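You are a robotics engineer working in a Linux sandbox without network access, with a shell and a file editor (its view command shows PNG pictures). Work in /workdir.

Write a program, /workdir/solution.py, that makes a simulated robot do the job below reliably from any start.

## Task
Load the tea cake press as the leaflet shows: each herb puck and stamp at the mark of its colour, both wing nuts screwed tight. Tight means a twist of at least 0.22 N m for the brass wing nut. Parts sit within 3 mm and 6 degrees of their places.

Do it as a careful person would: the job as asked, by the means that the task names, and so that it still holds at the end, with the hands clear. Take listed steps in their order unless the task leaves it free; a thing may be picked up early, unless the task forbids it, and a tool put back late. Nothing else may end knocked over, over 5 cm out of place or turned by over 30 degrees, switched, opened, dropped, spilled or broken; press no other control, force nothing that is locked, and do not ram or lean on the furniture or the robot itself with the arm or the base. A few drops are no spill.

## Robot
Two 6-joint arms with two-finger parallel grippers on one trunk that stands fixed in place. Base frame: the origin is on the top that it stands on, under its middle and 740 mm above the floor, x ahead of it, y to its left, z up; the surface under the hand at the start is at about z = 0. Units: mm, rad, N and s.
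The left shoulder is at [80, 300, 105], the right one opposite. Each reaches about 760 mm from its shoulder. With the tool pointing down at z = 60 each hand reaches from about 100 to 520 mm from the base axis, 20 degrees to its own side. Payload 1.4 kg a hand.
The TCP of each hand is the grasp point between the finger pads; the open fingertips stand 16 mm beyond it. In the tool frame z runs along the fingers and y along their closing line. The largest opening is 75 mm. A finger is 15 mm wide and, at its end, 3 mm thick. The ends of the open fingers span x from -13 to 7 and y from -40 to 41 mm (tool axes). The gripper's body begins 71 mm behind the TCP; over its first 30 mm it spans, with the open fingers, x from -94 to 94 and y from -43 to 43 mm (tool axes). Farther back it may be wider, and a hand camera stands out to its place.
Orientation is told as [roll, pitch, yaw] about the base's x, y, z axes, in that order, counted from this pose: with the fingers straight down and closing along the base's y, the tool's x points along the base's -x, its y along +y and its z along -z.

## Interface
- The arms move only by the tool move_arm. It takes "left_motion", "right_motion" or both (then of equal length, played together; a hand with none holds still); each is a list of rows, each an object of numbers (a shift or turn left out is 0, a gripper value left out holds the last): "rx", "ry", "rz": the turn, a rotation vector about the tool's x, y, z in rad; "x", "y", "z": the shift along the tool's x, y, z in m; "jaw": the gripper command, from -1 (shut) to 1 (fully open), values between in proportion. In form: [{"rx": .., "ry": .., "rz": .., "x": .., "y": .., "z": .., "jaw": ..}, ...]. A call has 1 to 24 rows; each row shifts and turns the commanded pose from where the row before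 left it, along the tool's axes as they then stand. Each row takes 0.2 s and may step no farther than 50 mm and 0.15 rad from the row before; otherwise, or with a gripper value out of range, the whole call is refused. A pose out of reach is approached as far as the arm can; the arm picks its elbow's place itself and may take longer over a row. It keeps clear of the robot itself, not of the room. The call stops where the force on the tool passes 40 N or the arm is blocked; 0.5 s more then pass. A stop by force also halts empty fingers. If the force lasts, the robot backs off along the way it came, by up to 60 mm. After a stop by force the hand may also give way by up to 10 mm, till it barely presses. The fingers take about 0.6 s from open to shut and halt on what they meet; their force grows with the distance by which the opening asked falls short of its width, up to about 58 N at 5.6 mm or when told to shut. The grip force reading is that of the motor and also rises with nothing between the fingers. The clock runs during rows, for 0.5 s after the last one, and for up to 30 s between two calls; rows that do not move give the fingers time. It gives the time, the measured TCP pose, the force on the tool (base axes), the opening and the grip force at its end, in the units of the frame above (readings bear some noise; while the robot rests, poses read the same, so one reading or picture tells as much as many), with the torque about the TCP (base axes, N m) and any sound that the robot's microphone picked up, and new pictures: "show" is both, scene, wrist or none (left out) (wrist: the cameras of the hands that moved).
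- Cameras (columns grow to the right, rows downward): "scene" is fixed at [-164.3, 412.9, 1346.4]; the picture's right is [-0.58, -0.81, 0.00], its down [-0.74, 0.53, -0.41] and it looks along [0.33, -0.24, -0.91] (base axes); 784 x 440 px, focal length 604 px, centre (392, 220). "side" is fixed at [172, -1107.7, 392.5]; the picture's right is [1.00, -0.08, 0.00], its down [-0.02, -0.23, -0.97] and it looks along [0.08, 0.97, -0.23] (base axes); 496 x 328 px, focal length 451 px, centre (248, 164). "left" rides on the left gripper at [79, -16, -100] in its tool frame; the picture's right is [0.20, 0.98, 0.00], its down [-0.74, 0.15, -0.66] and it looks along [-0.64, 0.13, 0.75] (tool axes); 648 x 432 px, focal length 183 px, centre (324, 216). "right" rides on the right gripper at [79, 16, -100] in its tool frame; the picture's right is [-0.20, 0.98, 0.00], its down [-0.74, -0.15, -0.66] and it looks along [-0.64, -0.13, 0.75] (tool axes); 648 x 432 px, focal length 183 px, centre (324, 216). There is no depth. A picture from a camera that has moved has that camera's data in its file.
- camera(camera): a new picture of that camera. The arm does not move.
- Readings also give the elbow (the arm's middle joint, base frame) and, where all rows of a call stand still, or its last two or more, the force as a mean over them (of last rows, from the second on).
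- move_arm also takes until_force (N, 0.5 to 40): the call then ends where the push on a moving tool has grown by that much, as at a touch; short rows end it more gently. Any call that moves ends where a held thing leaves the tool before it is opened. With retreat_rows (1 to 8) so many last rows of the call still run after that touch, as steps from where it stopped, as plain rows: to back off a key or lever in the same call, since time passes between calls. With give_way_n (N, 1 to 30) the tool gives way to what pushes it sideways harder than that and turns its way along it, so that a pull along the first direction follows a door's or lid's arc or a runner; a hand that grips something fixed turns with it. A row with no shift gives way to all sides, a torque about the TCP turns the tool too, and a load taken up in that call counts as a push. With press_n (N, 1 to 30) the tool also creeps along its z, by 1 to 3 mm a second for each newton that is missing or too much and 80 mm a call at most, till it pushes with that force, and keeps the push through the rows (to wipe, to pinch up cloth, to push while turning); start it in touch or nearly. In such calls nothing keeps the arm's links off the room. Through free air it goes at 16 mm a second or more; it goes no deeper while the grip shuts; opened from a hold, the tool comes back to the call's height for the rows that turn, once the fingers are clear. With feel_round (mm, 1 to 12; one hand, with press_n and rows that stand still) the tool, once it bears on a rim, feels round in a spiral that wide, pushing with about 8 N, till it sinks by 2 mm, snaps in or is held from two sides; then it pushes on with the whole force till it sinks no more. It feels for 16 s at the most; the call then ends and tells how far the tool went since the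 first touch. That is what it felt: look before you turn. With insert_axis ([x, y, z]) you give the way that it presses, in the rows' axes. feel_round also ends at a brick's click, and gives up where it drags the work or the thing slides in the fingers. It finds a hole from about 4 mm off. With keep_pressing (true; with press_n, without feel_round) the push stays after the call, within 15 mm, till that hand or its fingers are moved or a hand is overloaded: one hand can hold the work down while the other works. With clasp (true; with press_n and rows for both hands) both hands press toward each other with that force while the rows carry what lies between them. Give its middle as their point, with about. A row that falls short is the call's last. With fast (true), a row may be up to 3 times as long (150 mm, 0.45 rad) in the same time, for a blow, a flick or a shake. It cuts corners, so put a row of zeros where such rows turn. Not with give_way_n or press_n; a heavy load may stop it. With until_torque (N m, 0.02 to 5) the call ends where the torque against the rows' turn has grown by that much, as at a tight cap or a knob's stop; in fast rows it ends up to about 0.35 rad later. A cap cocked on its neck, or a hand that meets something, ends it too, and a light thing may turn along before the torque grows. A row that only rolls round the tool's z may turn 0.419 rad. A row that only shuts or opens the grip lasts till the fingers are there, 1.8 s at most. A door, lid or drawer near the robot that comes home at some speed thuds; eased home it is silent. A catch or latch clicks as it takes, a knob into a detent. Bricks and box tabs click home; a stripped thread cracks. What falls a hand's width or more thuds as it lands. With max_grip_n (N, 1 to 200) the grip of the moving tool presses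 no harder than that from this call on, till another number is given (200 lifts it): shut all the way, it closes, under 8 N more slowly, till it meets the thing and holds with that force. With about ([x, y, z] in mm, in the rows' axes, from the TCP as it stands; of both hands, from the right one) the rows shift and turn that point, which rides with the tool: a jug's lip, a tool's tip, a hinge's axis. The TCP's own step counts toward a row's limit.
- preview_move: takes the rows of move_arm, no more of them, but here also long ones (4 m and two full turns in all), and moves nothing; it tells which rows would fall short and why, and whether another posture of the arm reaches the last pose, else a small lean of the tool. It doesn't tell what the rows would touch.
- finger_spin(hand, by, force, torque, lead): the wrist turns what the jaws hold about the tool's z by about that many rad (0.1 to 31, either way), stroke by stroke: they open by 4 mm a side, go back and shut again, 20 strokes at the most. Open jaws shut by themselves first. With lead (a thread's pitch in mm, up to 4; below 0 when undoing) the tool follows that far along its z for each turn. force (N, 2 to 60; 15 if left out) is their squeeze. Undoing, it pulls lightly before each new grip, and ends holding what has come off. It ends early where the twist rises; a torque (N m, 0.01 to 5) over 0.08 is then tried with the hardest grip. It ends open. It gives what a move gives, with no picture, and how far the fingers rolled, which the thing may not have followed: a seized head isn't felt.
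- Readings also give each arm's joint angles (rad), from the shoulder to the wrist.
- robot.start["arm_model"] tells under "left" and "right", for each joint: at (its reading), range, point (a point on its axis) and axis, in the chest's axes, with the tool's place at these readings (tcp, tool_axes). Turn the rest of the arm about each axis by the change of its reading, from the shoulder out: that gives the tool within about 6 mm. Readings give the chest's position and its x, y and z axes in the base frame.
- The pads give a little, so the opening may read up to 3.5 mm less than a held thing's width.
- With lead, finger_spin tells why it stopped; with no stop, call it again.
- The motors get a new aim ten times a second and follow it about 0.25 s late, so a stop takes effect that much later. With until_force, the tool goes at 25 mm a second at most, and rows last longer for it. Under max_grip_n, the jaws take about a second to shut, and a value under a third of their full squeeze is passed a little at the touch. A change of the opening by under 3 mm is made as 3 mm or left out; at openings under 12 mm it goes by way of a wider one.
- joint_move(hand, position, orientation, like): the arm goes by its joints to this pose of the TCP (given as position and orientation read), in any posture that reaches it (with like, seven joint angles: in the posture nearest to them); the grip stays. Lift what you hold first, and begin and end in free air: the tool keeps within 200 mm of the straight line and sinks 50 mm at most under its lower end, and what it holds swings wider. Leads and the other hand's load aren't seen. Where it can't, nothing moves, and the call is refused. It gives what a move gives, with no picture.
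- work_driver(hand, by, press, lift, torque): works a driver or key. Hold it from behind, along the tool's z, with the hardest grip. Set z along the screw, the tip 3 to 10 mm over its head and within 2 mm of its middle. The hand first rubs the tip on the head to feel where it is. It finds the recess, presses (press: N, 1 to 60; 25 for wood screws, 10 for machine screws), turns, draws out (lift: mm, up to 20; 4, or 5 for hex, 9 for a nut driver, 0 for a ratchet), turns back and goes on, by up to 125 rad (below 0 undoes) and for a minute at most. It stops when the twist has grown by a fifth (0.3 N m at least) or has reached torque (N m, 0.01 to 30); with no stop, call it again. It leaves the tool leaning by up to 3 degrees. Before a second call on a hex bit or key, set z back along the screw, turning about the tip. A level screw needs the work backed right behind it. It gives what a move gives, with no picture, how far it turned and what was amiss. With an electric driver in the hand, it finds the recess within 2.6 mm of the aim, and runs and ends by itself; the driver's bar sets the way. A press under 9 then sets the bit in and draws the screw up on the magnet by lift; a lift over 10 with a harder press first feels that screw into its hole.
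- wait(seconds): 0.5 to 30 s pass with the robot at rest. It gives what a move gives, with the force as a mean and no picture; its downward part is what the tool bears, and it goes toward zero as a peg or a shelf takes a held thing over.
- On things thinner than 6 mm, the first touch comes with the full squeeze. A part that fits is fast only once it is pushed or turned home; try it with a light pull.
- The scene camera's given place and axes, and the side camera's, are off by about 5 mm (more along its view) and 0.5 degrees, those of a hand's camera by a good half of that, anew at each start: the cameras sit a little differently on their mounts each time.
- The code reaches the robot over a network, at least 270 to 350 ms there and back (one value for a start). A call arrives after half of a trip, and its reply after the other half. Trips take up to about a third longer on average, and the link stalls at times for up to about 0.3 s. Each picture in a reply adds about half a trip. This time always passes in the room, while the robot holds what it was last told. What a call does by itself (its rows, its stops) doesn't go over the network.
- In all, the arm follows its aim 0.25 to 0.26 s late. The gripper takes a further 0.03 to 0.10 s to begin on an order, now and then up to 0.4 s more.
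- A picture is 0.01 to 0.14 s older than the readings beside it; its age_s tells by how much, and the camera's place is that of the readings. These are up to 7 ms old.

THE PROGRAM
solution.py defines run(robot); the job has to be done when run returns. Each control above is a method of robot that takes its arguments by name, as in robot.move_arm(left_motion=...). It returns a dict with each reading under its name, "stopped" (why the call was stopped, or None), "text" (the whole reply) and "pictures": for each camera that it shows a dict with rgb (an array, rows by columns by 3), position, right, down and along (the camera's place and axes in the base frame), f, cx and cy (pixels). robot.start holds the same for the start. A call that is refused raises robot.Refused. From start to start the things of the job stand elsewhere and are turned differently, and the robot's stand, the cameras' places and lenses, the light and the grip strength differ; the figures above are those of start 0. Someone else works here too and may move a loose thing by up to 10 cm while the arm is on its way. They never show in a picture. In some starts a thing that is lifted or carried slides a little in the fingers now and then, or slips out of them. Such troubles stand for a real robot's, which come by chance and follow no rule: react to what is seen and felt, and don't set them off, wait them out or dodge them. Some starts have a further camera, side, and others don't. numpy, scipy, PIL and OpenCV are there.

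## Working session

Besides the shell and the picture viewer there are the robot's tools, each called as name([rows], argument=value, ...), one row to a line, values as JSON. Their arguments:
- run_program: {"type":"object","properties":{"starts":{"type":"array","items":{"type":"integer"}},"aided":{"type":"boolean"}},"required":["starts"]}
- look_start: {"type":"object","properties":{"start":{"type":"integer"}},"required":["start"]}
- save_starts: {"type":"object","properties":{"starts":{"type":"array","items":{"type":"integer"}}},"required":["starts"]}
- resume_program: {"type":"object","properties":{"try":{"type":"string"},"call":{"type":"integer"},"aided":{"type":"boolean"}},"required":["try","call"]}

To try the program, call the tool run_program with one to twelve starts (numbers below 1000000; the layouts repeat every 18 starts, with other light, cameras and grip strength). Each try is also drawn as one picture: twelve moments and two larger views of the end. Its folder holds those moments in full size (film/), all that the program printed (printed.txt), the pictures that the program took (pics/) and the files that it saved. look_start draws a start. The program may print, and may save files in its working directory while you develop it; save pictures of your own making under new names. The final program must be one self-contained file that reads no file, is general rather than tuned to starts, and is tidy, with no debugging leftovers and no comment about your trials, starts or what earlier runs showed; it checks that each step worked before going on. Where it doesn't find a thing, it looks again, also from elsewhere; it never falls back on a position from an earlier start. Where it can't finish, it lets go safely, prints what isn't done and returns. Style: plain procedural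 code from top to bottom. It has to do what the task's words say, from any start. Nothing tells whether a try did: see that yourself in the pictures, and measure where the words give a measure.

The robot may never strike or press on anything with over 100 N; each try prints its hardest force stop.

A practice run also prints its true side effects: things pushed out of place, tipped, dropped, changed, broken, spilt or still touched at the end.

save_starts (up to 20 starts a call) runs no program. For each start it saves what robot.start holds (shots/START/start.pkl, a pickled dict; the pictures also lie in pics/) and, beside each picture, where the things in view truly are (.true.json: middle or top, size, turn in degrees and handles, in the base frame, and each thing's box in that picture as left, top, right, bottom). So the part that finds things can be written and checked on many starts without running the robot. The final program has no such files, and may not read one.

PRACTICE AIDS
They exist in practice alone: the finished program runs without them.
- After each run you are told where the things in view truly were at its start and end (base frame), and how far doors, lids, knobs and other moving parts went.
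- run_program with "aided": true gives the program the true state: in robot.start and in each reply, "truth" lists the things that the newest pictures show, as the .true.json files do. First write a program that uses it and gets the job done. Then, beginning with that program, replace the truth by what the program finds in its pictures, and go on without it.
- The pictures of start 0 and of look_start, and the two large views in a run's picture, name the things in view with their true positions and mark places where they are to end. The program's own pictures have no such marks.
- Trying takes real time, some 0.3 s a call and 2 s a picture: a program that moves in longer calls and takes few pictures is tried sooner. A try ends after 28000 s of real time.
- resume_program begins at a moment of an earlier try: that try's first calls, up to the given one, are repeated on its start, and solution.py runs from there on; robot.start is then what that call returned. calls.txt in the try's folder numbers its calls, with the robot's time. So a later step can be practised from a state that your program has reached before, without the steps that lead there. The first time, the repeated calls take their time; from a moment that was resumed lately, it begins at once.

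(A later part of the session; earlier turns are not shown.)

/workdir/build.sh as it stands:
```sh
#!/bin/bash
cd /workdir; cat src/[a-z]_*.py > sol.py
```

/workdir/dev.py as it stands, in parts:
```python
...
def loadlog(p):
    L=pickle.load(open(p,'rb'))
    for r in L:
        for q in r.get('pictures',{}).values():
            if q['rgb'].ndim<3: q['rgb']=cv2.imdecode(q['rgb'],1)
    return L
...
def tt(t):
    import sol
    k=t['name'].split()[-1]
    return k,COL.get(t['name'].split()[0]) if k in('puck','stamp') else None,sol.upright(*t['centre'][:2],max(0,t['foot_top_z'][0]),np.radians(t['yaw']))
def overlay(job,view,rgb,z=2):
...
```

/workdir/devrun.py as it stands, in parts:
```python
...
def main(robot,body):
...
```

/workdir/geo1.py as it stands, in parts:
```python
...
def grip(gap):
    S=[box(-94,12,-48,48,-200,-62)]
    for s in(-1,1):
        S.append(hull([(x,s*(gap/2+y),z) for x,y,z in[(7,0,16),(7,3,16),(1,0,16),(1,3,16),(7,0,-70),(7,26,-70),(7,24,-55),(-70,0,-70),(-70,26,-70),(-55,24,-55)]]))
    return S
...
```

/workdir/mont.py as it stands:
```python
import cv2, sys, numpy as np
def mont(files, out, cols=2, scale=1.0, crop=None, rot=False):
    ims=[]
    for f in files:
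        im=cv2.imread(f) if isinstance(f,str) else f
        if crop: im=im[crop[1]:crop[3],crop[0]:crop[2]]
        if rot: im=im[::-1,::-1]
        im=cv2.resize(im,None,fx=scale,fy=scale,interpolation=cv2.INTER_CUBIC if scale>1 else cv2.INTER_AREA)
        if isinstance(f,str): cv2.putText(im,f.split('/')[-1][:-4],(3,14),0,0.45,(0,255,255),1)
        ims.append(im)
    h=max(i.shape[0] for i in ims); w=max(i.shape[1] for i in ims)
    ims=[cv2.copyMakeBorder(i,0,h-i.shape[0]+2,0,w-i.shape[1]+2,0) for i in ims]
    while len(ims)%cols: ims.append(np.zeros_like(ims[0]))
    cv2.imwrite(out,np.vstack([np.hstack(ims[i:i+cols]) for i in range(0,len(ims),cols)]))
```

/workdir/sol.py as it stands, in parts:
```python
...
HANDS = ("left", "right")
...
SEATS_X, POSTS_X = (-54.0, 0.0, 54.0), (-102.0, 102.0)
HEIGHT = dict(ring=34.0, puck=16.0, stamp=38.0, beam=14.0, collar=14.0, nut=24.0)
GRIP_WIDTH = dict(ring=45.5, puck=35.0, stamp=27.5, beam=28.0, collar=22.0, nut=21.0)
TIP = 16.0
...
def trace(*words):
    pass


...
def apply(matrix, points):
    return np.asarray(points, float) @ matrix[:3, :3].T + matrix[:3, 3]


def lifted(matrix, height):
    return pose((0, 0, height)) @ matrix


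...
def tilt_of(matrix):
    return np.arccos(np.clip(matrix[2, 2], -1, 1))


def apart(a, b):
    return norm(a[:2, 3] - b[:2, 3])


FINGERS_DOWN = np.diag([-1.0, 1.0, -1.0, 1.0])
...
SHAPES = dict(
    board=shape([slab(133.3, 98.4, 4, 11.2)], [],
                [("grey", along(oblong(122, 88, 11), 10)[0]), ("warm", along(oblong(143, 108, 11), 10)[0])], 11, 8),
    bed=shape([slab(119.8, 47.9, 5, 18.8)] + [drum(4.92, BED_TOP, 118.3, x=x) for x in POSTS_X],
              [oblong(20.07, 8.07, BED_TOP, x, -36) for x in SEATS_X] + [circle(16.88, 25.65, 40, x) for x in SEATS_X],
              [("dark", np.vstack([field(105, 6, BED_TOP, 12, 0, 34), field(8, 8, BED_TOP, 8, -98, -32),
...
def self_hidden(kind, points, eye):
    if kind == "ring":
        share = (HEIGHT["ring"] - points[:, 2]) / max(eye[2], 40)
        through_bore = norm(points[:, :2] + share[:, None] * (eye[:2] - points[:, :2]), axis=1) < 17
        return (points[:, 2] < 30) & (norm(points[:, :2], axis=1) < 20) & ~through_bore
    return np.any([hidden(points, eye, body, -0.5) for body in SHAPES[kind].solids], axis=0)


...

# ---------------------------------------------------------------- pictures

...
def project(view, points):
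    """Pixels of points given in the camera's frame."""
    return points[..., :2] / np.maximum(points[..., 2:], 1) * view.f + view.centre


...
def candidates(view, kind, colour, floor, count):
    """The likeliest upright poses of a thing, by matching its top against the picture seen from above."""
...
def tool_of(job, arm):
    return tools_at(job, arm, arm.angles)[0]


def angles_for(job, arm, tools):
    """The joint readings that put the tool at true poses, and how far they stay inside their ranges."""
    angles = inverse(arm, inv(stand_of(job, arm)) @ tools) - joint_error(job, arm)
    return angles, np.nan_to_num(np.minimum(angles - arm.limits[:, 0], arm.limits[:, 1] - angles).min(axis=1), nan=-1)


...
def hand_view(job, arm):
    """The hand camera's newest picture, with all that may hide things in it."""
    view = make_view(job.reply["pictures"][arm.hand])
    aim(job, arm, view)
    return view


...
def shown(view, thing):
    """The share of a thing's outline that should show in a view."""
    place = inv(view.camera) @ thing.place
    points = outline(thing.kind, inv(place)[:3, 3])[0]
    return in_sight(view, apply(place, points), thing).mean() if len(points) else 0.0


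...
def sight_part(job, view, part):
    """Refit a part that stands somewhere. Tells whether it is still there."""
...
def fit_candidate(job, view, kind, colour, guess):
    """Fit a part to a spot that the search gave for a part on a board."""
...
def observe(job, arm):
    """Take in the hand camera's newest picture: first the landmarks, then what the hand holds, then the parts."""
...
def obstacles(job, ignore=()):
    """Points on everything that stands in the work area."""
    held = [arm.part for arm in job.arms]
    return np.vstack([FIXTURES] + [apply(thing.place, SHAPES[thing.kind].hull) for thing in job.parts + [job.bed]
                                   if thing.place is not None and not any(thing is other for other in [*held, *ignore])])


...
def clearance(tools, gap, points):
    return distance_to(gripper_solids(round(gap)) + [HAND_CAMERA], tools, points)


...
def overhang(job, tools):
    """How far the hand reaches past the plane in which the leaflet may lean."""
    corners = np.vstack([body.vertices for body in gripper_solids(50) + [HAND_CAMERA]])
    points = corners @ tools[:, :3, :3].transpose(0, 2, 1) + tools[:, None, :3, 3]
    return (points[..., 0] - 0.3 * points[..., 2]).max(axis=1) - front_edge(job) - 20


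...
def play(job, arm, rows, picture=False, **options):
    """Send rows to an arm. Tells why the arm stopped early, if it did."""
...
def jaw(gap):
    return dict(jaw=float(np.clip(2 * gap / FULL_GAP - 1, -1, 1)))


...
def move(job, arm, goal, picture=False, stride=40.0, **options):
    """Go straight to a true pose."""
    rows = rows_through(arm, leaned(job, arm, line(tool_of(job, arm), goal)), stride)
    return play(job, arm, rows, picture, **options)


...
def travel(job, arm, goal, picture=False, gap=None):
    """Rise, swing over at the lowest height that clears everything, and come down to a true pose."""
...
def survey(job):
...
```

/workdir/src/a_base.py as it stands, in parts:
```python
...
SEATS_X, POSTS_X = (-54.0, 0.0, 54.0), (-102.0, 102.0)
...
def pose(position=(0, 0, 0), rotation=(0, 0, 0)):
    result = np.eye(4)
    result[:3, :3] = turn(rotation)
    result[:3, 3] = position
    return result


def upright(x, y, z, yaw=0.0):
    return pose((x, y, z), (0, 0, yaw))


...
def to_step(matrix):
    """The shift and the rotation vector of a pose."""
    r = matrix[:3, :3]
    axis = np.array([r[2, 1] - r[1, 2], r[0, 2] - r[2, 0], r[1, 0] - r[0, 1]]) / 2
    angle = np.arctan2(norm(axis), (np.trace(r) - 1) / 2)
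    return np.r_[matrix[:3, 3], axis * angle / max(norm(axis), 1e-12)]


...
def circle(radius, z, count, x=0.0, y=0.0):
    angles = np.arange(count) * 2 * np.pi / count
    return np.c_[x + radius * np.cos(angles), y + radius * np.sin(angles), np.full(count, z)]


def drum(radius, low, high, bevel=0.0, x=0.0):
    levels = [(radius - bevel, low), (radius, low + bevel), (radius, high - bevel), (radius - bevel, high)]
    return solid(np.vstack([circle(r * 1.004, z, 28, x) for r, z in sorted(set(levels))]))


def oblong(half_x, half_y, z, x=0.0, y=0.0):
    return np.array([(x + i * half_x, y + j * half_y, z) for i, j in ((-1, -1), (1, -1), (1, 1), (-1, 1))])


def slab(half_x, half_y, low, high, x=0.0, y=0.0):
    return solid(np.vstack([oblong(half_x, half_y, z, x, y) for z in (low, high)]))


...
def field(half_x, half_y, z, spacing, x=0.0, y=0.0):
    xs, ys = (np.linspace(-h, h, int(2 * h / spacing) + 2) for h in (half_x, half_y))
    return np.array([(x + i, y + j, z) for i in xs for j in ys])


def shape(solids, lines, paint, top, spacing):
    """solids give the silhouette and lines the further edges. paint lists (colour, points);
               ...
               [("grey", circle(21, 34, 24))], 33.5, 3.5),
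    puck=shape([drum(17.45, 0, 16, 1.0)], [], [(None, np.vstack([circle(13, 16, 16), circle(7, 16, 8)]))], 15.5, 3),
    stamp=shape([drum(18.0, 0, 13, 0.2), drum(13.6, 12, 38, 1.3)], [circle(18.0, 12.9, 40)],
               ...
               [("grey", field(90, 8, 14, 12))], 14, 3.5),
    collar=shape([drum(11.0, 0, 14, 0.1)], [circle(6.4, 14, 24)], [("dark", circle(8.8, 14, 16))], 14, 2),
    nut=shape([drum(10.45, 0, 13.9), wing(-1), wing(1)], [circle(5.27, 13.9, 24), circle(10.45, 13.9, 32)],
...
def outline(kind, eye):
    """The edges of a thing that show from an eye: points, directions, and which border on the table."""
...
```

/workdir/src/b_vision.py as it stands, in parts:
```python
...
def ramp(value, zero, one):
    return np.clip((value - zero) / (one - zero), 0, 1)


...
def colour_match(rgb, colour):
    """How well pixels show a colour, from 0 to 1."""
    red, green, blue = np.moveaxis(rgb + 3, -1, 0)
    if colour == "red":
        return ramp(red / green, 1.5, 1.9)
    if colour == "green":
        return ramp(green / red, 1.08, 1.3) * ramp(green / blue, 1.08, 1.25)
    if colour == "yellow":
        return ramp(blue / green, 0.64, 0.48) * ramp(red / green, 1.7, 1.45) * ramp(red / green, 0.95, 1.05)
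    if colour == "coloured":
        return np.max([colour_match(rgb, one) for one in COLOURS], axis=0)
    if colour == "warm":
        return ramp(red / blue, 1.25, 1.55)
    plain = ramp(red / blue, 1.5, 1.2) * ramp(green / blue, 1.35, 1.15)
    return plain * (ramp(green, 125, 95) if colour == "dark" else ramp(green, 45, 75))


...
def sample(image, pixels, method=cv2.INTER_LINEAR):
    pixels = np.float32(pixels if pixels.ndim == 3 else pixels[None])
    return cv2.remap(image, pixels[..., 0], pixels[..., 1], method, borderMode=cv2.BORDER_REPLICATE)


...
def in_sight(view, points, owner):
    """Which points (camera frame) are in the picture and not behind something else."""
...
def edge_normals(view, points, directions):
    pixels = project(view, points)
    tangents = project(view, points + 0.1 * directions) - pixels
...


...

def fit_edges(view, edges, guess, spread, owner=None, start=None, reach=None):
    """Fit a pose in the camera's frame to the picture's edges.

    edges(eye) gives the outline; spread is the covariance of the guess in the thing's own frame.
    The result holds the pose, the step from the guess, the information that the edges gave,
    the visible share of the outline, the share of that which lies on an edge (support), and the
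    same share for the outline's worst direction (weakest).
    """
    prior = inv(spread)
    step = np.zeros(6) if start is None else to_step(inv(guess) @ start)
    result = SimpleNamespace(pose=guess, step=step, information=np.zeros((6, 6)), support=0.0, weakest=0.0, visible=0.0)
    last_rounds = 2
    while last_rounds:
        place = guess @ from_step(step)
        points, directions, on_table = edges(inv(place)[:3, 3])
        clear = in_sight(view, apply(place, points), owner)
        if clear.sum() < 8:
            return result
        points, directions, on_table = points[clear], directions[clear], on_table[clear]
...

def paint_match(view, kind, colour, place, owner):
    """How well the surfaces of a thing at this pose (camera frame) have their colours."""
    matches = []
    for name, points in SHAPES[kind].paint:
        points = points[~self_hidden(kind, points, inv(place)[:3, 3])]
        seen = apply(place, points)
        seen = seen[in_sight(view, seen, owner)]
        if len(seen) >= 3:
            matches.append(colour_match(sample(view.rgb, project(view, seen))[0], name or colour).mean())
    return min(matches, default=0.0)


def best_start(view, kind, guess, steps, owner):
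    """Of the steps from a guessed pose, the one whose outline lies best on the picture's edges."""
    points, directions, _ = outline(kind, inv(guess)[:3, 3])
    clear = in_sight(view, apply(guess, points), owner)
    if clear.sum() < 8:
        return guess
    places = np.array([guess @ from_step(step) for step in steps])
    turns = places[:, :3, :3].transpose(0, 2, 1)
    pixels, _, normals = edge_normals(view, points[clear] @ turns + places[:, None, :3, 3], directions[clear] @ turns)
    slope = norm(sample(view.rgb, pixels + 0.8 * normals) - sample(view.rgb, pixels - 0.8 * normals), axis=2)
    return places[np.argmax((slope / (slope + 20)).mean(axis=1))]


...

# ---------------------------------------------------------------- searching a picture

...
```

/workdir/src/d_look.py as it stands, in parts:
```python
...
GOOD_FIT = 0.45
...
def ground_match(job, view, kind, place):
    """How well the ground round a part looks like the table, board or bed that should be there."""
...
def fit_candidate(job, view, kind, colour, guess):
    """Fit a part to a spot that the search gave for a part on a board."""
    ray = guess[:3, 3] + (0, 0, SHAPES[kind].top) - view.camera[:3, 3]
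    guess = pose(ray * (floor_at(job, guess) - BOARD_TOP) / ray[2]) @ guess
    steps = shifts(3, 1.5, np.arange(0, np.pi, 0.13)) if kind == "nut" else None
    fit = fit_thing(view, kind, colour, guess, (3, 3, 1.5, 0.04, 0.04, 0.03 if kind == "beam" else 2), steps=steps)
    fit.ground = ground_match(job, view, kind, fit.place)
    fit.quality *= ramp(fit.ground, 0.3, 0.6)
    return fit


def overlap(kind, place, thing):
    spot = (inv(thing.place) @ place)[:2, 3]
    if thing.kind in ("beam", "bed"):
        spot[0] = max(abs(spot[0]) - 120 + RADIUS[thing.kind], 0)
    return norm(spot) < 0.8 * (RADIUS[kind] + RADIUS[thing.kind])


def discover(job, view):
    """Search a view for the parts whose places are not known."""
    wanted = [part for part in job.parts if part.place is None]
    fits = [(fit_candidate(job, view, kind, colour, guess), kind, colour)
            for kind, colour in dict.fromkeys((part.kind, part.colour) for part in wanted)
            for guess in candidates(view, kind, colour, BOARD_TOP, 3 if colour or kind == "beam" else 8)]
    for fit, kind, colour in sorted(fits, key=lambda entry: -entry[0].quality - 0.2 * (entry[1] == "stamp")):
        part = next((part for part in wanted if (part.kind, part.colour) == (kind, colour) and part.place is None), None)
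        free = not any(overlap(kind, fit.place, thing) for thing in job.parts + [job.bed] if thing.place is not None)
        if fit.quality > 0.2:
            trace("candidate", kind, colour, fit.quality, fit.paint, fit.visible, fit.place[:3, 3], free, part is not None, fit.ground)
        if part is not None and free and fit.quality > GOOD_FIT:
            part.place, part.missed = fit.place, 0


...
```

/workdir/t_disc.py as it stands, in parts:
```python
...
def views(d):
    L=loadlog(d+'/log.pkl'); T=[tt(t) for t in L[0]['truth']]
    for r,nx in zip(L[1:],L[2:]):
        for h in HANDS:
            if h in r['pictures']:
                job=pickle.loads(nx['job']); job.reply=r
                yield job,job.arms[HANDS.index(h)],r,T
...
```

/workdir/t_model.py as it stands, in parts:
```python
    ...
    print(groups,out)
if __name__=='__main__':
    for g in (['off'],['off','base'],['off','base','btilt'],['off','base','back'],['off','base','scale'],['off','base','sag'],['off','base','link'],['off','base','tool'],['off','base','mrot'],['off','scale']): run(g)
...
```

View /workdir/v/m.png

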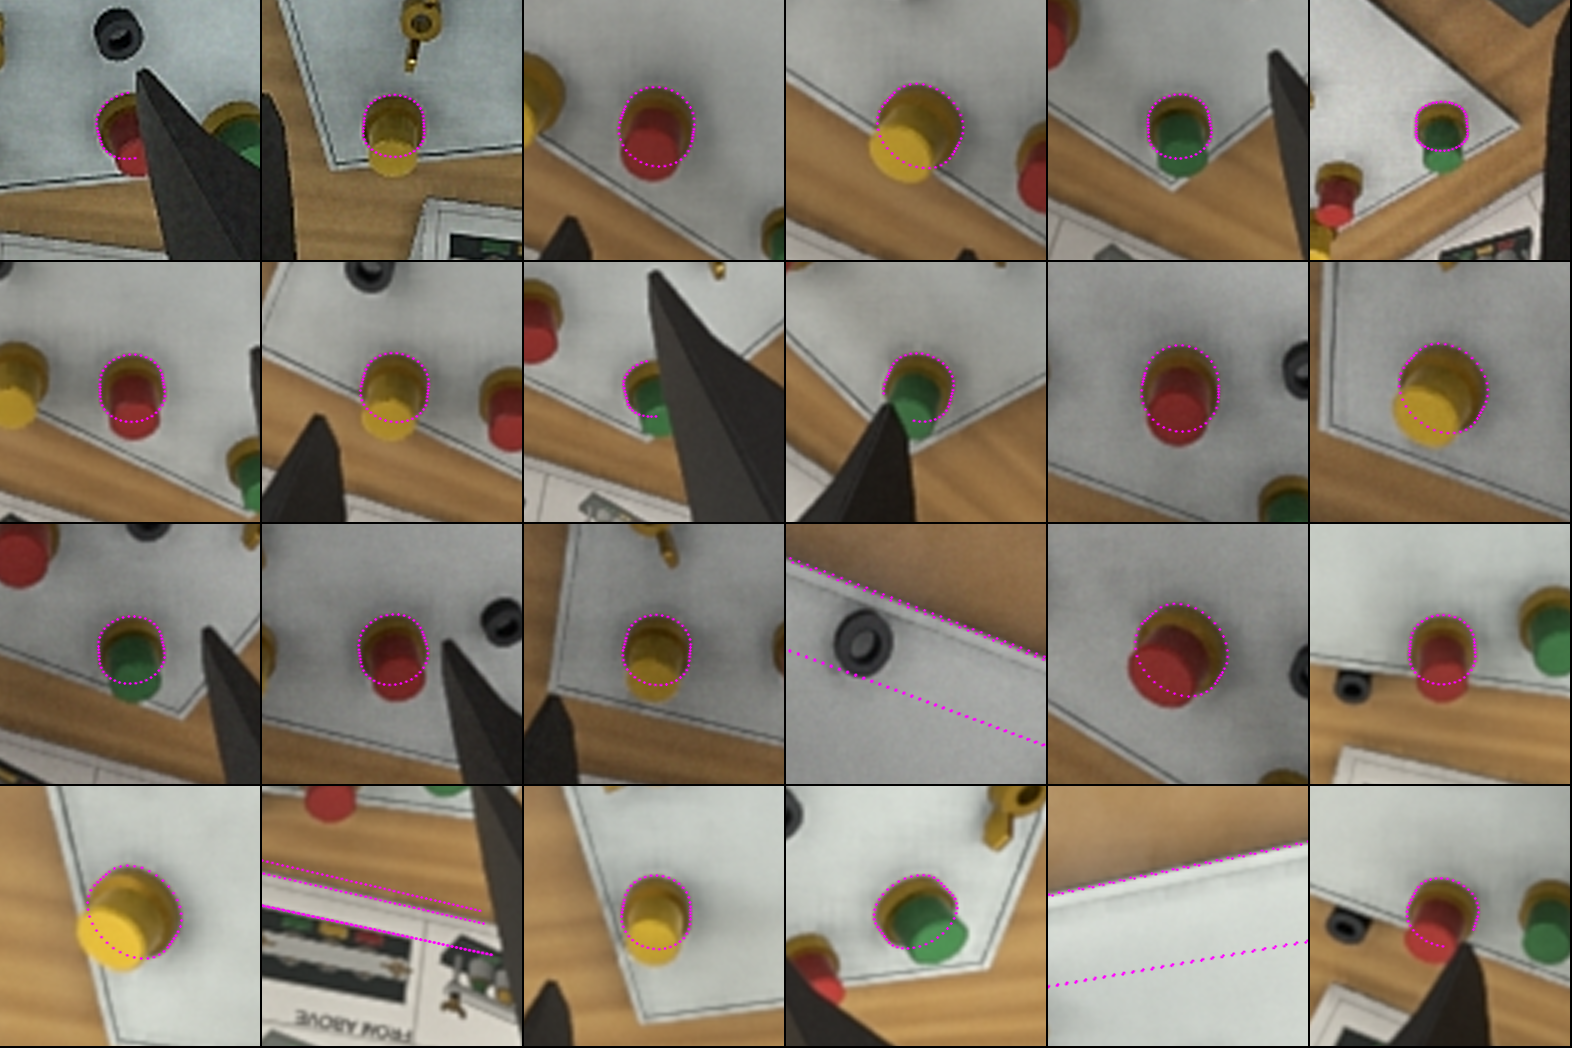

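```bash
cd /workdir; cat > t_disc2.py <<'EOF'
import sys,glob,sol,collections,time,mont
from sol import *
from dev import *
def views(d):
    L=loadlog(d+'/log.pkl'); T=[tt(t) for t in L[0]['truth']]
    for r,nx in zip(L[1:],L[2:]):
        for h in HANDS:
            if h in r['pictures']:
                job=pickle.loads(nx['job']); job.reply=r
                yield job,job.arms[HANDS.index(h)],r,T
def crop(v,r,arm,p,z=4,w=130):
    im=overlay(SimpleNamespace(parts=[p],landmarks=[]),v,r['pictures'][arm.hand]['rgb'],z)
    u=(project(v,apply(inv(v.camera)@p.place,[0,0,13]))*z).astype(int).clip(0,[647*z,431*z]); im=cv2.copyMakeBorder(im,w,w,w,w,0); return im[u[1]:u[1]+2*w,u[0]:u[0]+2*w]
if __name__=='__main__':
  S=collections.defaultdict(list); ims=[]
  for d in sorted(glob.glob(sys.argv[1])):
    for job,arm,r,T in views(d):
        for p in job.parts: p.place=None
        v=hand_view(job,arm)
        for t in T:
            if t[0] in sys.argv[2:] and apart(t[2],tool_of(job,arm))<130 and shown(v,SimpleNamespace(kind=t[0],place=t[2]))>.97:
                C=[(i,c) for i,c in enumerate(candidates(v,t[0],t[1],8,8)) if apart(c,t[2])<25]
                if not C: print('nocand',d[-7:],r['call'][0],t[:2]); continue
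                F=[(fit_candidate(job,v,t[0],t[1],c),i) for i,c in C]; f,i=max(F,key=lambda x:x[0].support*x[0].paint)
                S[t[0]].append((f.quality,f.support,f.weakest,f.paint,f.ground,i))
                if f.quality<.5:
                    im=crop(v,r,arm,SimpleNamespace(kind=t[0],place=f.place)).copy(); cv2.putText(im,'s%.2f w%.2f p%.2f g%.2f'%(f.support,f.weakest,f.paint,f.ground),(2,14),0,.5,(0,255,255),1); ims.append(im)
  for k,q in S.items(): print(k,len(q)); print(np.percentile(q,[0,10,50,100],axis=0))
  if ims: mont.mont(ims[::max(1,len(ims)//18)][:18],'v/m.png',6)
EOF
python t_disc2.py 'runs/005*' stamp nut collar
```

```text
stamp 36
[[0.04 0.55 0.43 0.33 1.   0.  ]
 [0.13 0.66 0.55 0.41 1.   0.  ]
 [0.37 0.73 0.69 0.59 1.   0.  ]
 [0.76 0.82 0.81 0.84 1.   1.  ]]
collar 29
[[0.2  0.67 0.58 0.48 0.67 0.  ]
 [0.75 0.79 0.7  1.   0.86 0.  ]
 [0.84 0.88 0.8  1.   1.   0.  ]
 [0.9  0.93 0.87 1.   1.   1.  ]]
nut 23
[[0.03 0.07 0.03 0.5  0.83 0.  ]
 [0.09 0.16 0.13 0.57 0.94 0.  ]
 [0.49 0.72 0.61 0.87 1.   1.  ]
 [0.78 0.8  0.77 1.   1.   2.  ]]
```

View /workdir/v/m.png

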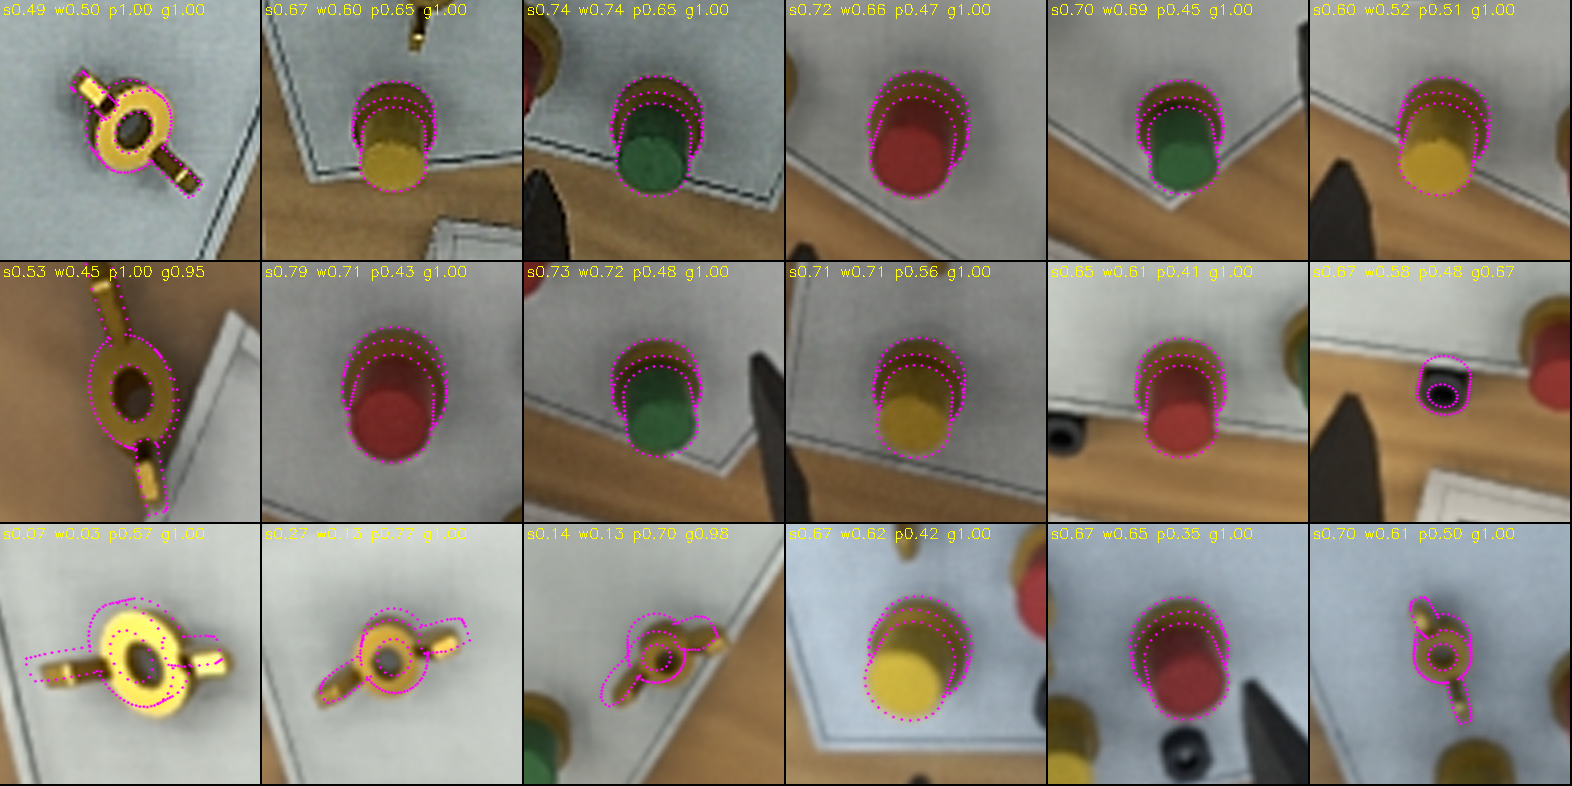

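```bash
cd /workdir; python - <<'EOF'
s=open('src/a_base.py').read()
old=s[s.index("    puck=shape("):s.index("    collar=shape(")]
s=s.replace(old,'''    puck=shape([drum(17.45, 0, 16, 1.0)], [], [(None, circle(14.5, 16, 20)), (None, circle(7, 16, 8))], 15.5, 3),
    stamp=shape([drum(18.0, 0, 13, 0.2), drum(13.6, 12, 38, 1.3)], [circle(12.9, 37.7, 40)],
                [(None, np.vstack([circle(9, 38, 12), circle(13.7, 27, 16)])), ("warm", circle(18.1, 8, 20))], 37.5, 3),
    beam=shape([slab(117.3, 13.6, 0.5, 13.7)], [circle(5.5, 14, 24, x) for x in POSTS_X] + [oblong(117, 13.2, 14)],
               [("grey", field(90, 8, 14, 12)), ("dark", np.vstack([circle(2, 14, 4, x) for x in POSTS_X]))], 14, 3.5),
''')
open('src/a_base.py','w').write(s)
s=open('src/b_vision.py').read()
s=s.replace("ramp(red / green, 0.95, 1.05)","ramp(red / green, 0.92, 1.0)")
old=s[s.index("def best_start"):s.index("# ---------------------------------------------------------------- searching a picture")]
s=s.replace(old,'''def best_start(view, kind, guess, owner, reach, yaws):
    """Of the shifts and turns of a guessed pose, the one whose outline lies best on the picture's edges."""
    offsets = np.arange(-reach, reach + 0.01, 1.0)
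    shifts = np.array([(x, y, 0) for x in offsets for y in offsets]) @ guess[:3, :3].T
    best, best_score = guess, 0.0
    for yaw in yaws:
        place = guess @ upright(0, 0, 0, yaw)
        points, directions, _ = outline(kind, inv(place)[:3, 3])
        clear = in_sight(view, apply(place, points), owner)
        if clear.sum() >= 8:
            pixels, _, normals = edge_normals(view, apply(place, points[clear]) + shifts[:, None],
                                              directions[clear] @ place[:3, :3].T)
            slope = norm(sample(view.rgb, pixels + 0.8 * normals) - sample(view.rgb, pixels - 0.8 * normals), axis=2)
            scores = (slope / (slope + 20)).mean(axis=1)
            if scores.max() > best_score:
                best, best_score = pose(shifts[scores.argmax()]) @ place, scores.max()
    return best


def fit_thing(view, kind, colour, guess, spread, owner=None, yaws=None):
    """Fit a thing near a guessed pose in the base frame. spread gives six standard deviations;
    with yaws, these turns are tried first."""
    guess = inv(view.camera) @ guess
    if yaws is not None:
        guess = best_start(view, kind, guess, owner, round(spread[0]), yaws)
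    fit = fit_edges(view, lambda eye: outline(kind, eye), guess, np.diag(np.square(spread)), owner,
                    None if yaws is None else 2.5)
    fit.paint = paint_match(view, kind, colour, fit.pose, owner)
    fit.quality = (fit.support + fit.weakest) / 2 * ramp(fit.paint, 0.25, 0.75) * ramp(fit.visible, 0.15, 0.4)
    fit.place = view.camera @ fit.pose
    return fit


''')
s=s.replace("owner=None, start=None, reach=None):","owner=None, reach=None):").replace("    step = np.zeros(6) if start is None else to_step(inv(guess) @ start)\n","    step = np.zeros(6)\n")
open('src/b_vision.py','w').write(s)
s=open('src/d_look.py').read()
old=s[s.index('    steps = shifts(3, 1.5'):s.index("def overlap")]
s=s.replace(old,'''    spread = (3, 3, 1.5, 0.04, 0.04, 0.03 if kind == "beam" else 0.1)
    fit = fit_thing(view, kind, colour, guess, spread, yaws=np.arange(0, np.pi, 0.15) if kind == "nut" else None)
    fit.ground = ground_match(job, view, kind, fit.place)
    fit.quality *= ramp(fit.ground, 0.4, 0.7) * ramp(fit.visible, 0.4, 0.7)
    if kind == "puck" and fit.quality > GOOD_FIT and fit_thing(view, "stamp", colour, fit.place, spread).quality > fit.quality - 0.1:
        fit.quality = 0.0
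    return fit


''').replace(' - 0.2 * (entry[1] == "stamp"))',')')
open('src/d_look.py','w').write(s)
EOF
./build.sh; python t_disc.py 'runs/005*'
```

```text
ring 47 [0.51 0.55 0.62 0.71]
puck 59 [0.52 0.55 0.74 0.92]
beam 19 [0.45 0.52 0.54 0.62]
stamp 33 [0.45 0.46 0.53 0.59]
collar 36 [0.63 0.68 0.82 0.84]
nut 35 [0.49 0.56 0.67 0.71]
BAD _start2 2 puck yellow 0.62 0.90 1.00 [338.1 -221.1 9.5] 808.18
BAD _start2 4 puck yellow 0.61 0.84 1.00 [335.3 -220.8 9.4] 807.75
BAD _start3 4 puck yellow 0.61 0.81 1.00 [311.9 -322.9 8.9] 782.94
BAD _start5 2 puck yellow 0.62 0.75 1.00 [345.0 -286.2 8.9] 755.16
BAD _start5 4 puck yellow 0.52 0.66 1.00 [343.7 -285.7 8.9] 754.72
BAD _start5 6 puck yellow 0.58 0.71 1.00 [342.9 -286.2 9.0] 755.17
MISS _start1 2 stamp green [366.0 -80.0 8.0]
MISS start11 2 stamp red [286.0 -140.0 8.0]
MISS start11 2 stamp green [306.0 -44.0 8.0]
MISS _start2 1 puck yellow [296.0 586.0 8.0]
MISS _start2 2 stamp red [319.0 -144.0 8.0]
MISS _start2 2 stamp yellow [338.0 -222.0 8.0]
MISS _start2 2 stamp green [364.0 -67.0 8.0]
MISS _start2 4 stamp yellow [338.0 -222.0 8.0]
MISS _start3 2 stamp red [367.0 -192.0 8.0]
MISS _start3 2 collar None [404.0 -239.0 0.0]
MISS _start3 4 stamp yellow [311.0 -324.0 8.0]
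MISS _start3 6 stamp green [341.0 -138.0 8.0]
MISS _start5 2 stamp red [309.0 -235.0 8.0]
MISS _start5 2 stamp yellow [346.0 -286.0 8.0]
MISS _start5 2 stamp green [303.0 -134.0 8.0]
MISS _start5 4 stamp red [309.0 -235.0 8.0]
MISS _start5 4 stamp yellow [346.0 -286.0 8.0]
MISS _start5 4 nut None [284.0 -292.0 8.0]
MISS _start5 6 stamp red [309.0 -235.0 8.0]
MISS _start5 6 stamp green [303.0 -134.0 8.0]
42 2.3391830580575124
```

View /workdir/v/m.png

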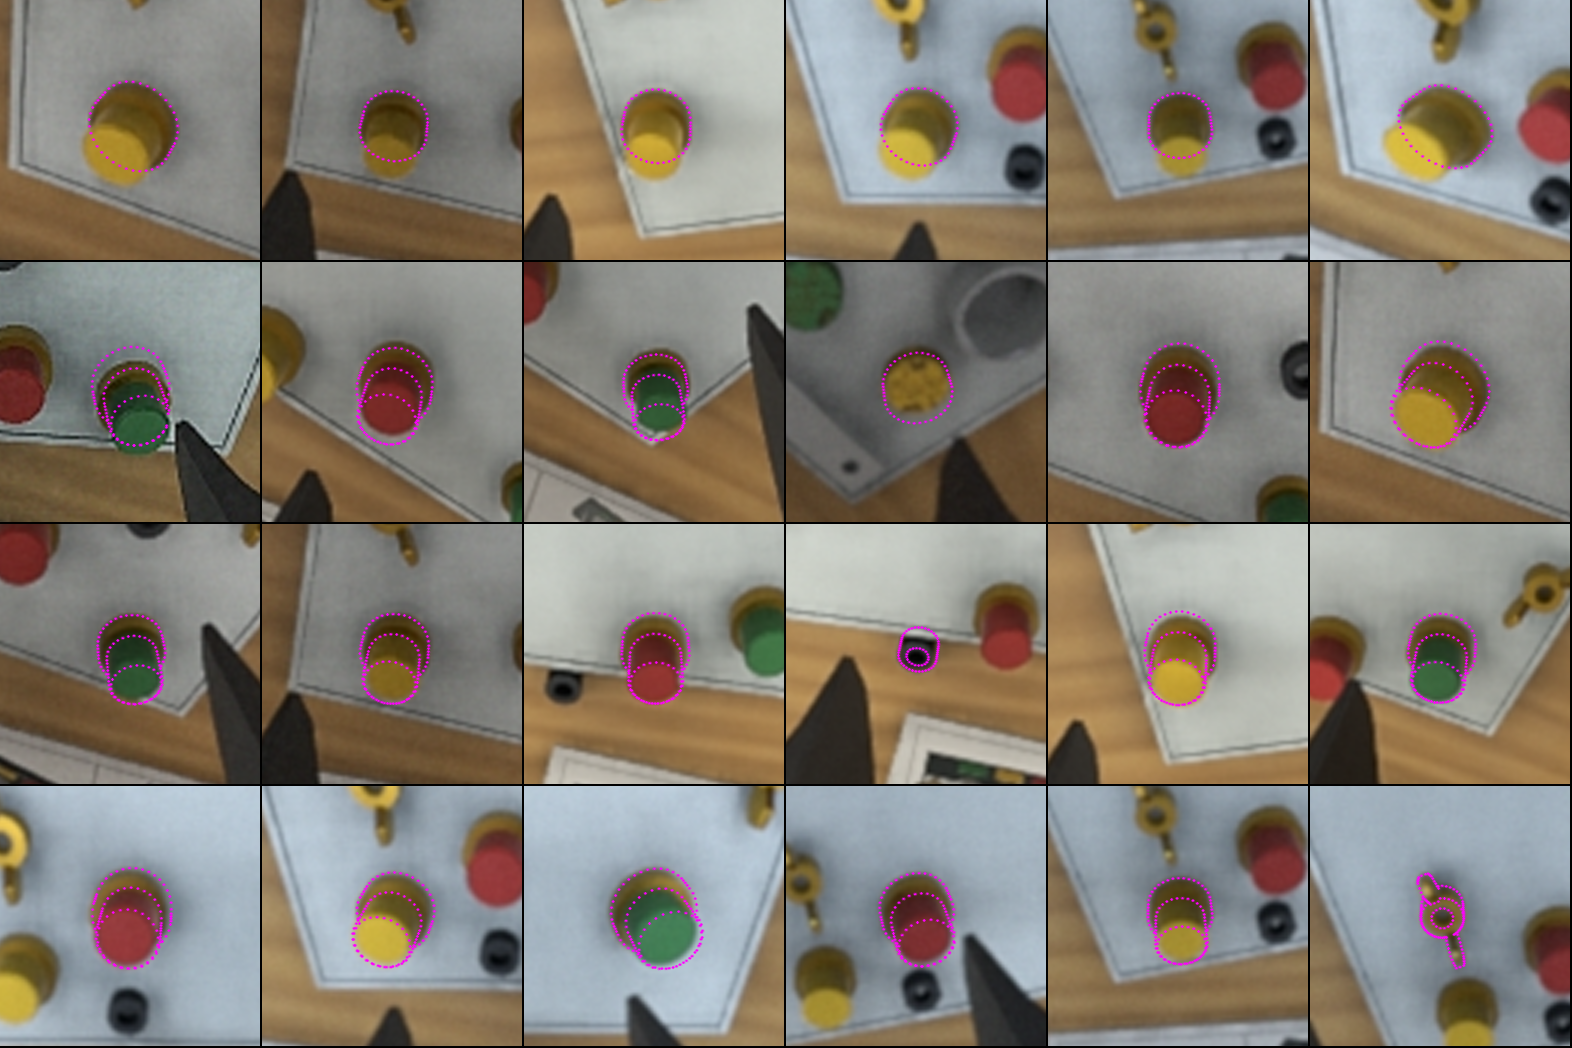

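```bash
cd /workdir; python - <<'EOF'
s=open('src/b_vision.py').read()
old=s[s.index("def paint_match"):s.index("def best_start")]
s=s.replace(old,'''def paint_match(view, kind, colour, place, owner):
    """How well the surfaces of a thing at this pose (camera frame) have their colours."""
    eye, matches = inv(place)[:3, 3], []
    edges = project(view, apply(place, outline(kind, eye)[0]))
    for name, points in SHAPES[kind].paint:
        seen = apply(place, points[~self_hidden(kind, points, eye)])
        pixels = project(view, seen[in_sight(view, seen, owner)])
        if len(pixels) >= 3 and len(edges):
            off_edge = norm(pixels[:, None] - edges, axis=2).min(axis=1).clip(0.1, 2.5) ** 2
            matches.append(np.average(colour_match(sample(view.rgb, pixels)[0], name or colour), weights=off_edge))
    return min(matches, default=0.0)


''')
s=s.replace("ramp(blue / green, 0.64, 0.48)","ramp(blue / green, 0.68, 0.52)")
open('src/b_vision.py','w').write(s)
EOF
./build.sh; python t_disc2.py 'runs/005*' stamp puck beam
```

```text
puck 41
[[0.68 0.7  0.63 0.74 1.   0.  ]
 [0.78 0.79 0.74 0.84 1.   0.  ]
 [0.92 0.96 0.9  0.88 1.   0.  ]
 [0.95 0.98 0.92 0.95 1.   0.  ]]
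beam 5
[[0.72 0.74 0.69 0.97 0.96 0.  ]
 [0.72 0.75 0.69 0.98 0.98 0.  ]
 [0.74 0.78 0.71 1.   1.   0.  ]
 [0.77 0.83 0.76 1.   1.   0.  ]]
stamp 36
[[0.61 0.62 0.57 0.64 1.   0.  ]
 [0.64 0.69 0.63 0.86 1.   0.  ]
 [0.75 0.76 0.75 0.94 1.   0.  ]
 [0.84 0.83 0.84 0.98 1.   0.  ]]
```

View /workdir/v/m.png

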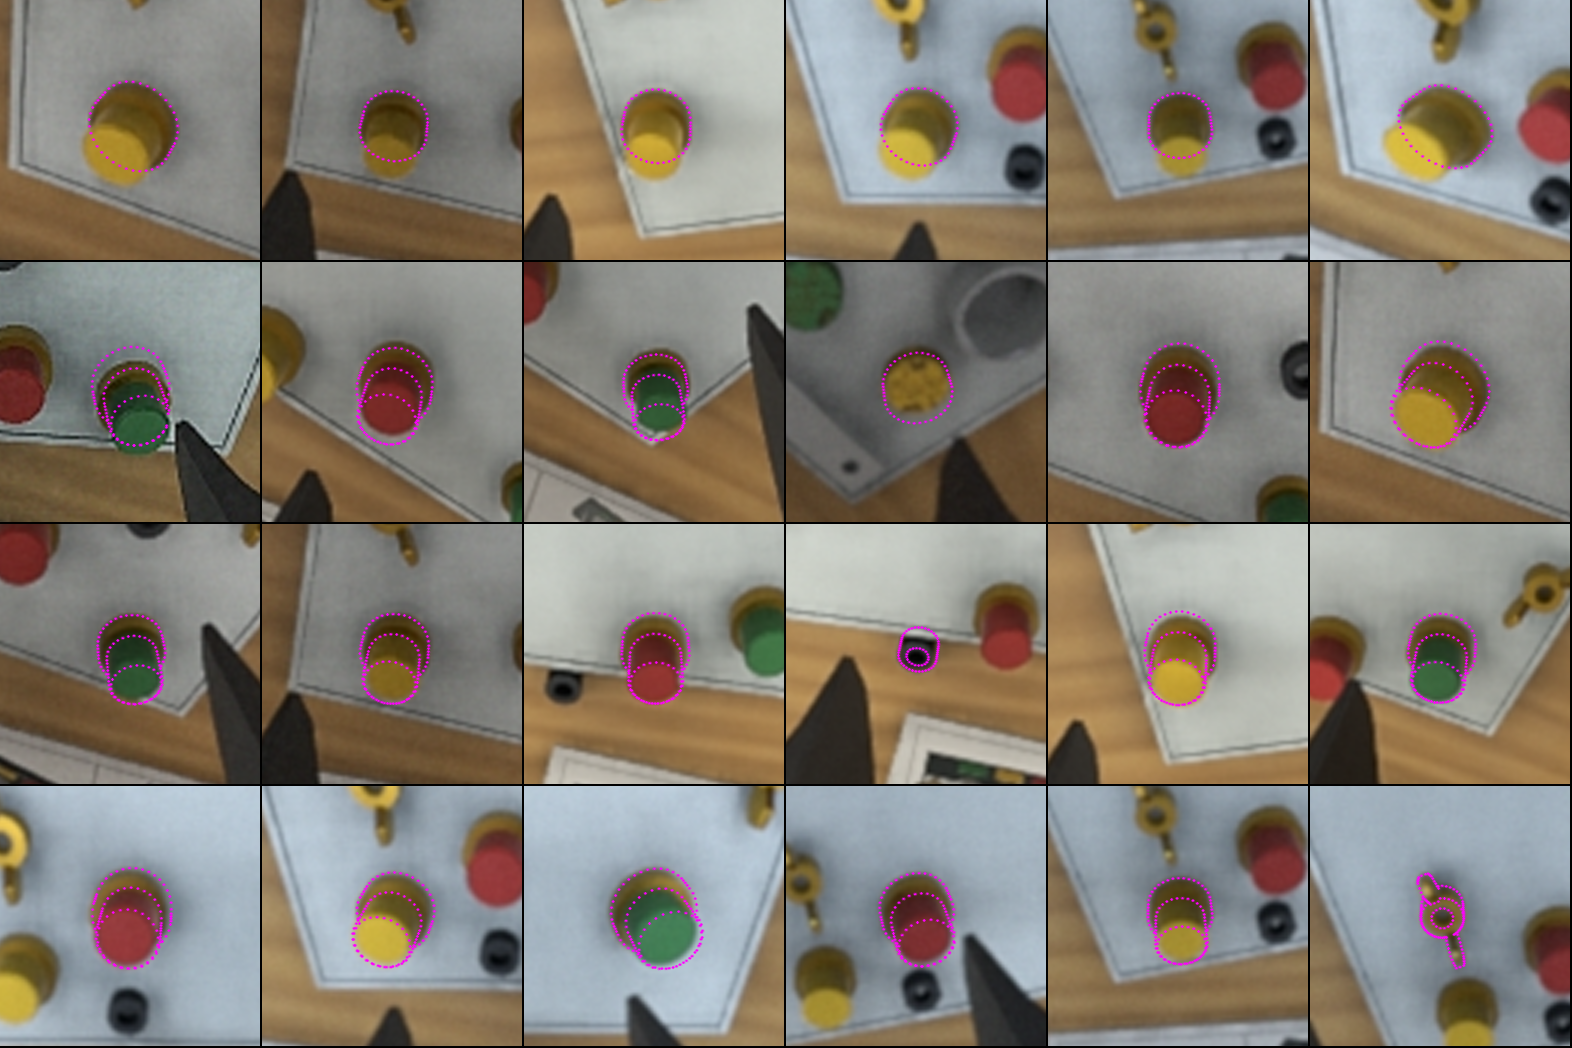

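```bash
cd /workdir; python t_disc.py 'runs/005*' | cut -c1-100
```

```text
ring 47 [0.51 0.55 0.62 0.71]
puck 60 [0.68 0.76 0.89 0.92]
beam 19 [0.45 0.52 0.54 0.62]
stamp 53 [0.61 0.63 0.7  0.74]
collar 36 [0.63 0.68 0.82 0.84]
nut 38 [0.46 0.5  0.66 0.7 ]
MISS _start3 2 collar None [404.0 -239.0 0.0]
42 2.6207437344959805
```

```bash
cd /workdir; cat > src/g_grasp.py <<'EOF'


# ---------------------------------------------------------------- picking up

TIP_HEIGHT = dict(ring=17.0, puck=7.0, stamp=20.0, beam=3.5, collar=3.5, nut=3.5)
SQUEEZE = dict(ring=35, puck=6, stamp=40, beam=58, collar=40, nut=40)
PAD = 10.0
PITCHES = (0.0, -0.12, -0.24, -0.36, 0.12)
ALL_ROUND = np.radians(np.arange(0, 360, 10))


def grasp(kind, pitch):
    """The tool's pose in the frame of a part that it holds."""
    return pose((0, 0, TIP_HEIGHT[kind] + TIP - PAD), (0, pitch, 0)) @ FINGERS_DOWN @ pose((0, 0, -PAD))


def best_turn(job, arm, place, hold, yaws, gap, rise, ignore):
    """The handiest turn of a hold about a pose's axis, and what speaks against it.
    The hand has to rise this far from there without leaning."""
    tools = np.array([place @ upright(0, 0, 0, yaw) @ hold for yaw in yaws])
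    angles, room = angles_for(job, arm, tools)
    room = np.minimum(room, angles_for(job, arm, lifted(tools, rise))[1])
    costs, fine = np.full(len(tools), np.inf), room > 0.04
    if fine.any():
        space = clearance(tools[fine], gap, obstacles(job, ignore))
        costs[fine] = (2 * ramp(room[fine], 0.25, 0.04) ** 2 + 4 * ramp(space, 12, 0) ** 2 + 3 * np.maximum(1.5 - space, 0)
                       + 0.1 * np.maximum(overhang(job, tools[fine]), 0) + 0.3 * np.abs(angles[fine, 5]))
    return yaws[costs.argmin()], costs.min()


def plan_pick(job, arm, part, goal, entry):
    """The cheapest (cost, hold, opening) that picks a part up and also suits the pose where it is to go."""
    plans = []
    for pitch in PITCHES:
        hold = grasp(part.kind, pitch)
        yaws = (0.0, np.pi) if part.kind in ("beam", "nut") else ALL_ROUND
        yaw, cost, gap = min(((*best_turn(job, arm, part.place, hold, yaws, GRIP_WIDTH[part.kind] + margin, 25, [part]),
                               GRIP_WIDTH[part.kind] + margin) for margin in (18, 9)), key=lambda each: each[1] - 0.05 * each[2])
        if np.isfinite(cost):
            cost += best_turn(job, arm, goal, hold, place_turns(part), GRIP_WIDTH[part.kind] + 7, entry + 8, [part])[1]
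        plans.append((cost + 3 * abs(pitch), upright(0, 0, 0, yaw) @ hold, gap))
    return min(plans, key=lambda plan: plan[0])


def place_turns(part):
    return (0.0, np.pi) if part.kind == "beam" else ALL_ROUND


def settle(job, arm, goal, tolerance):
    """Go to a pose, and go again while the readings say that friction left the hand short of it."""
    for _ in range(4):
        stopped = move(job, arm, goal, stride=15)
        if stopped or norm((inv(goal) @ tool_of(job, arm))[:3, 3]) < tolerance:
            return stopped
    return None


def squared_grip(grip):
    """A part's pose in the tool's frame once the pads have centred and squared it."""
    return pose((grip[0, 3], 0, grip[2, 3]), (0, np.arctan2(grip[0, 2], grip[2, 2]), 0))


def sight_held(job, arm, view):
    """Refit the part in the hand, which may have slid. Tells whether it is still there."""
    part, tool = arm.part, tool_of(job, arm)
    fits = [fit_thing(view, part.kind, part.colour, tool @ arm.grip, spread, part)
            for spread in ((0.8, 0.4, 0.6, 0.008, 0.015, 0.015), (4, 0.6, 4, 0.015, 0.12, 0.02))]
    fit = fits[int(fits[1].quality > fits[0].quality + 0.08)]
    trace("held", part.kind, fits[0].quality, fits[1].quality, fit.paint, fit.visible, fit.step, fits[1].step)
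    if fit.quality > 0.3:
        part.place, arm.grip = fit.place, inv(tool) @ fit.place
    return fit.quality > 0.3


def pick(job, arm, part, hold, gap):
    """Pick a part up. Tells whether the hand has it."""
    above = HEIGHT[part.kind] - TIP_HEIGHT[part.kind]
    travel(job, arm, lifted(part.place @ hold, above + 22), picture=True, gap=gap)
    observe(job, arm)
    move(job, arm, lifted(part.place @ hold, above + 3), picture=True)
    observe(job, arm)
    if part.missed:
        return False
    settle(job, arm, part.place @ hold, 1.2)
    play(job, arm, [jaw(0)], max_grip_n=SQUEEZE[part.kind])
    trace("gripped", part.kind, arm.gap, to_step(inv(part.place @ hold) @ tool_of(job, arm)))
    if abs(arm.gap - GRIP_WIDTH[part.kind] + 1) > 4:
        return False
    arm.part, arm.grip = part, squared_grip(inv(tool_of(job, arm)) @ part.place)
    move(job, arm, lifted(tool_of(job, arm), 25), stride=15)
    return True


# ---------------------------------------------------------------- setting down

def goal_of(job, part, index):
    """Where a part belongs, and from how far above that it has to be slid on."""
    x = (POSTS_X[index] if part.kind in ("collar", "nut") else 0.0 if part.kind == "beam" else SEATS_X[index])
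    foot, entry = dict(ring=(20, 26), puck=(26, 54), stamp=(42, 54), beam=(80, 119), collar=(94, 119), nut=(108, 119))[part.kind]
    goal = job.bed.place @ pose((x, 0, foot))
    if part.kind in ("puck", "stamp"):
        goal[:2, 3] = job.rings[index].place[:2, 3]
    return goal, entry - foot


def let_go(job, arm, margin=7.0):
    play(job, arm, [jaw(GRIP_WIDTH[arm.part.kind] + margin)], max_grip_n=200)
    arm.part.place, arm.part = tool_of(job, arm) @ arm.grip, None
EOF
cat > solution.py <<'EOF'
import sys
sys.path.insert(0,'/workdir')
import devrun,sol,dev
from sol import *
def truth(job,kind):
    T=[dev.tt(t)+(t,) for t in job.reply.get('truth',[])]
    b=[t for t in T if t[0]=='bed']
    if b:
        for t in T:
            if t[0]==kind and apart(t[2],b[0][2])<130: sol.trace('TRUTH',t[3]['name'],(inv(b[0][2])@t[2])[:3,3],t[3]['tilt'],t[3]['foot_top_z'],b[0][3]['centre'],b[0][3]['yaw'])
def put(job,arm,part,index):
    goal,entry=goal_of(job,part,index)
    yaw,cost=best_turn(job,arm,goal,inv(arm.grip),place_turns(part),GRIP_WIDTH[part.kind]+7,entry+8,[part])
    sol.trace('put',np.degrees(yaw),cost)
    tool=lambda h: lifted(goal_of(job,part,index)[0]@upright(0,0,0,yaw),h)@inv(arm.grip)
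    def look():
        v=observe(job,arm); sight_held(job,arm,v)
        if part.kind in('puck','stamp'): sight_part(job,v,job.rings[index])
        e=to_step(inv(goal_of(job,part,index)[0]@upright(0,0,0,yaw))@tool_of(job,arm)@arm.grip); sol.trace('ERR',e); truth(job,part.kind); return e
    travel(job,arm,tool(entry+14),picture=True); look()
    for h in (7,3,3,3):
        move(job,arm,tool(entry+h),picture=True)
        if norm(look()[:2])<.6 and h<5: break
    end=19 if part.kind=='puck' else -1.5
    move(job,arm,tool(end),picture=True,stride=5); look()
    let_go(job,arm); 
    move(job,arm,lifted(tool_of(job,arm),30),picture=True); part.place=goal_of(job,part,index)[0]
    part.seated=True; sight_part(job,observe(job,arm),part); truth(job,part.kind)
def body(job):
    survey(job); job.rings=job.parts[:3]
    arm=job.arms[0]
    for i,part in enumerate(job.parts[:6]):
        goal,entry=goal_of(job,part,i%3)
        cost,hold,gap=plan_pick(job,arm,part,goal,entry); sol.trace('plan',part.kind,cost,gap,tilt_of(hold@FINGERS_DOWN))
        if pick(job,arm,part,hold,gap): put(job,arm,part,i%3)
        else: print('pick failed'); return
def run(robot): devrun.main(robot,body)
EOF
./build.sh
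```

```text
(no output)
```

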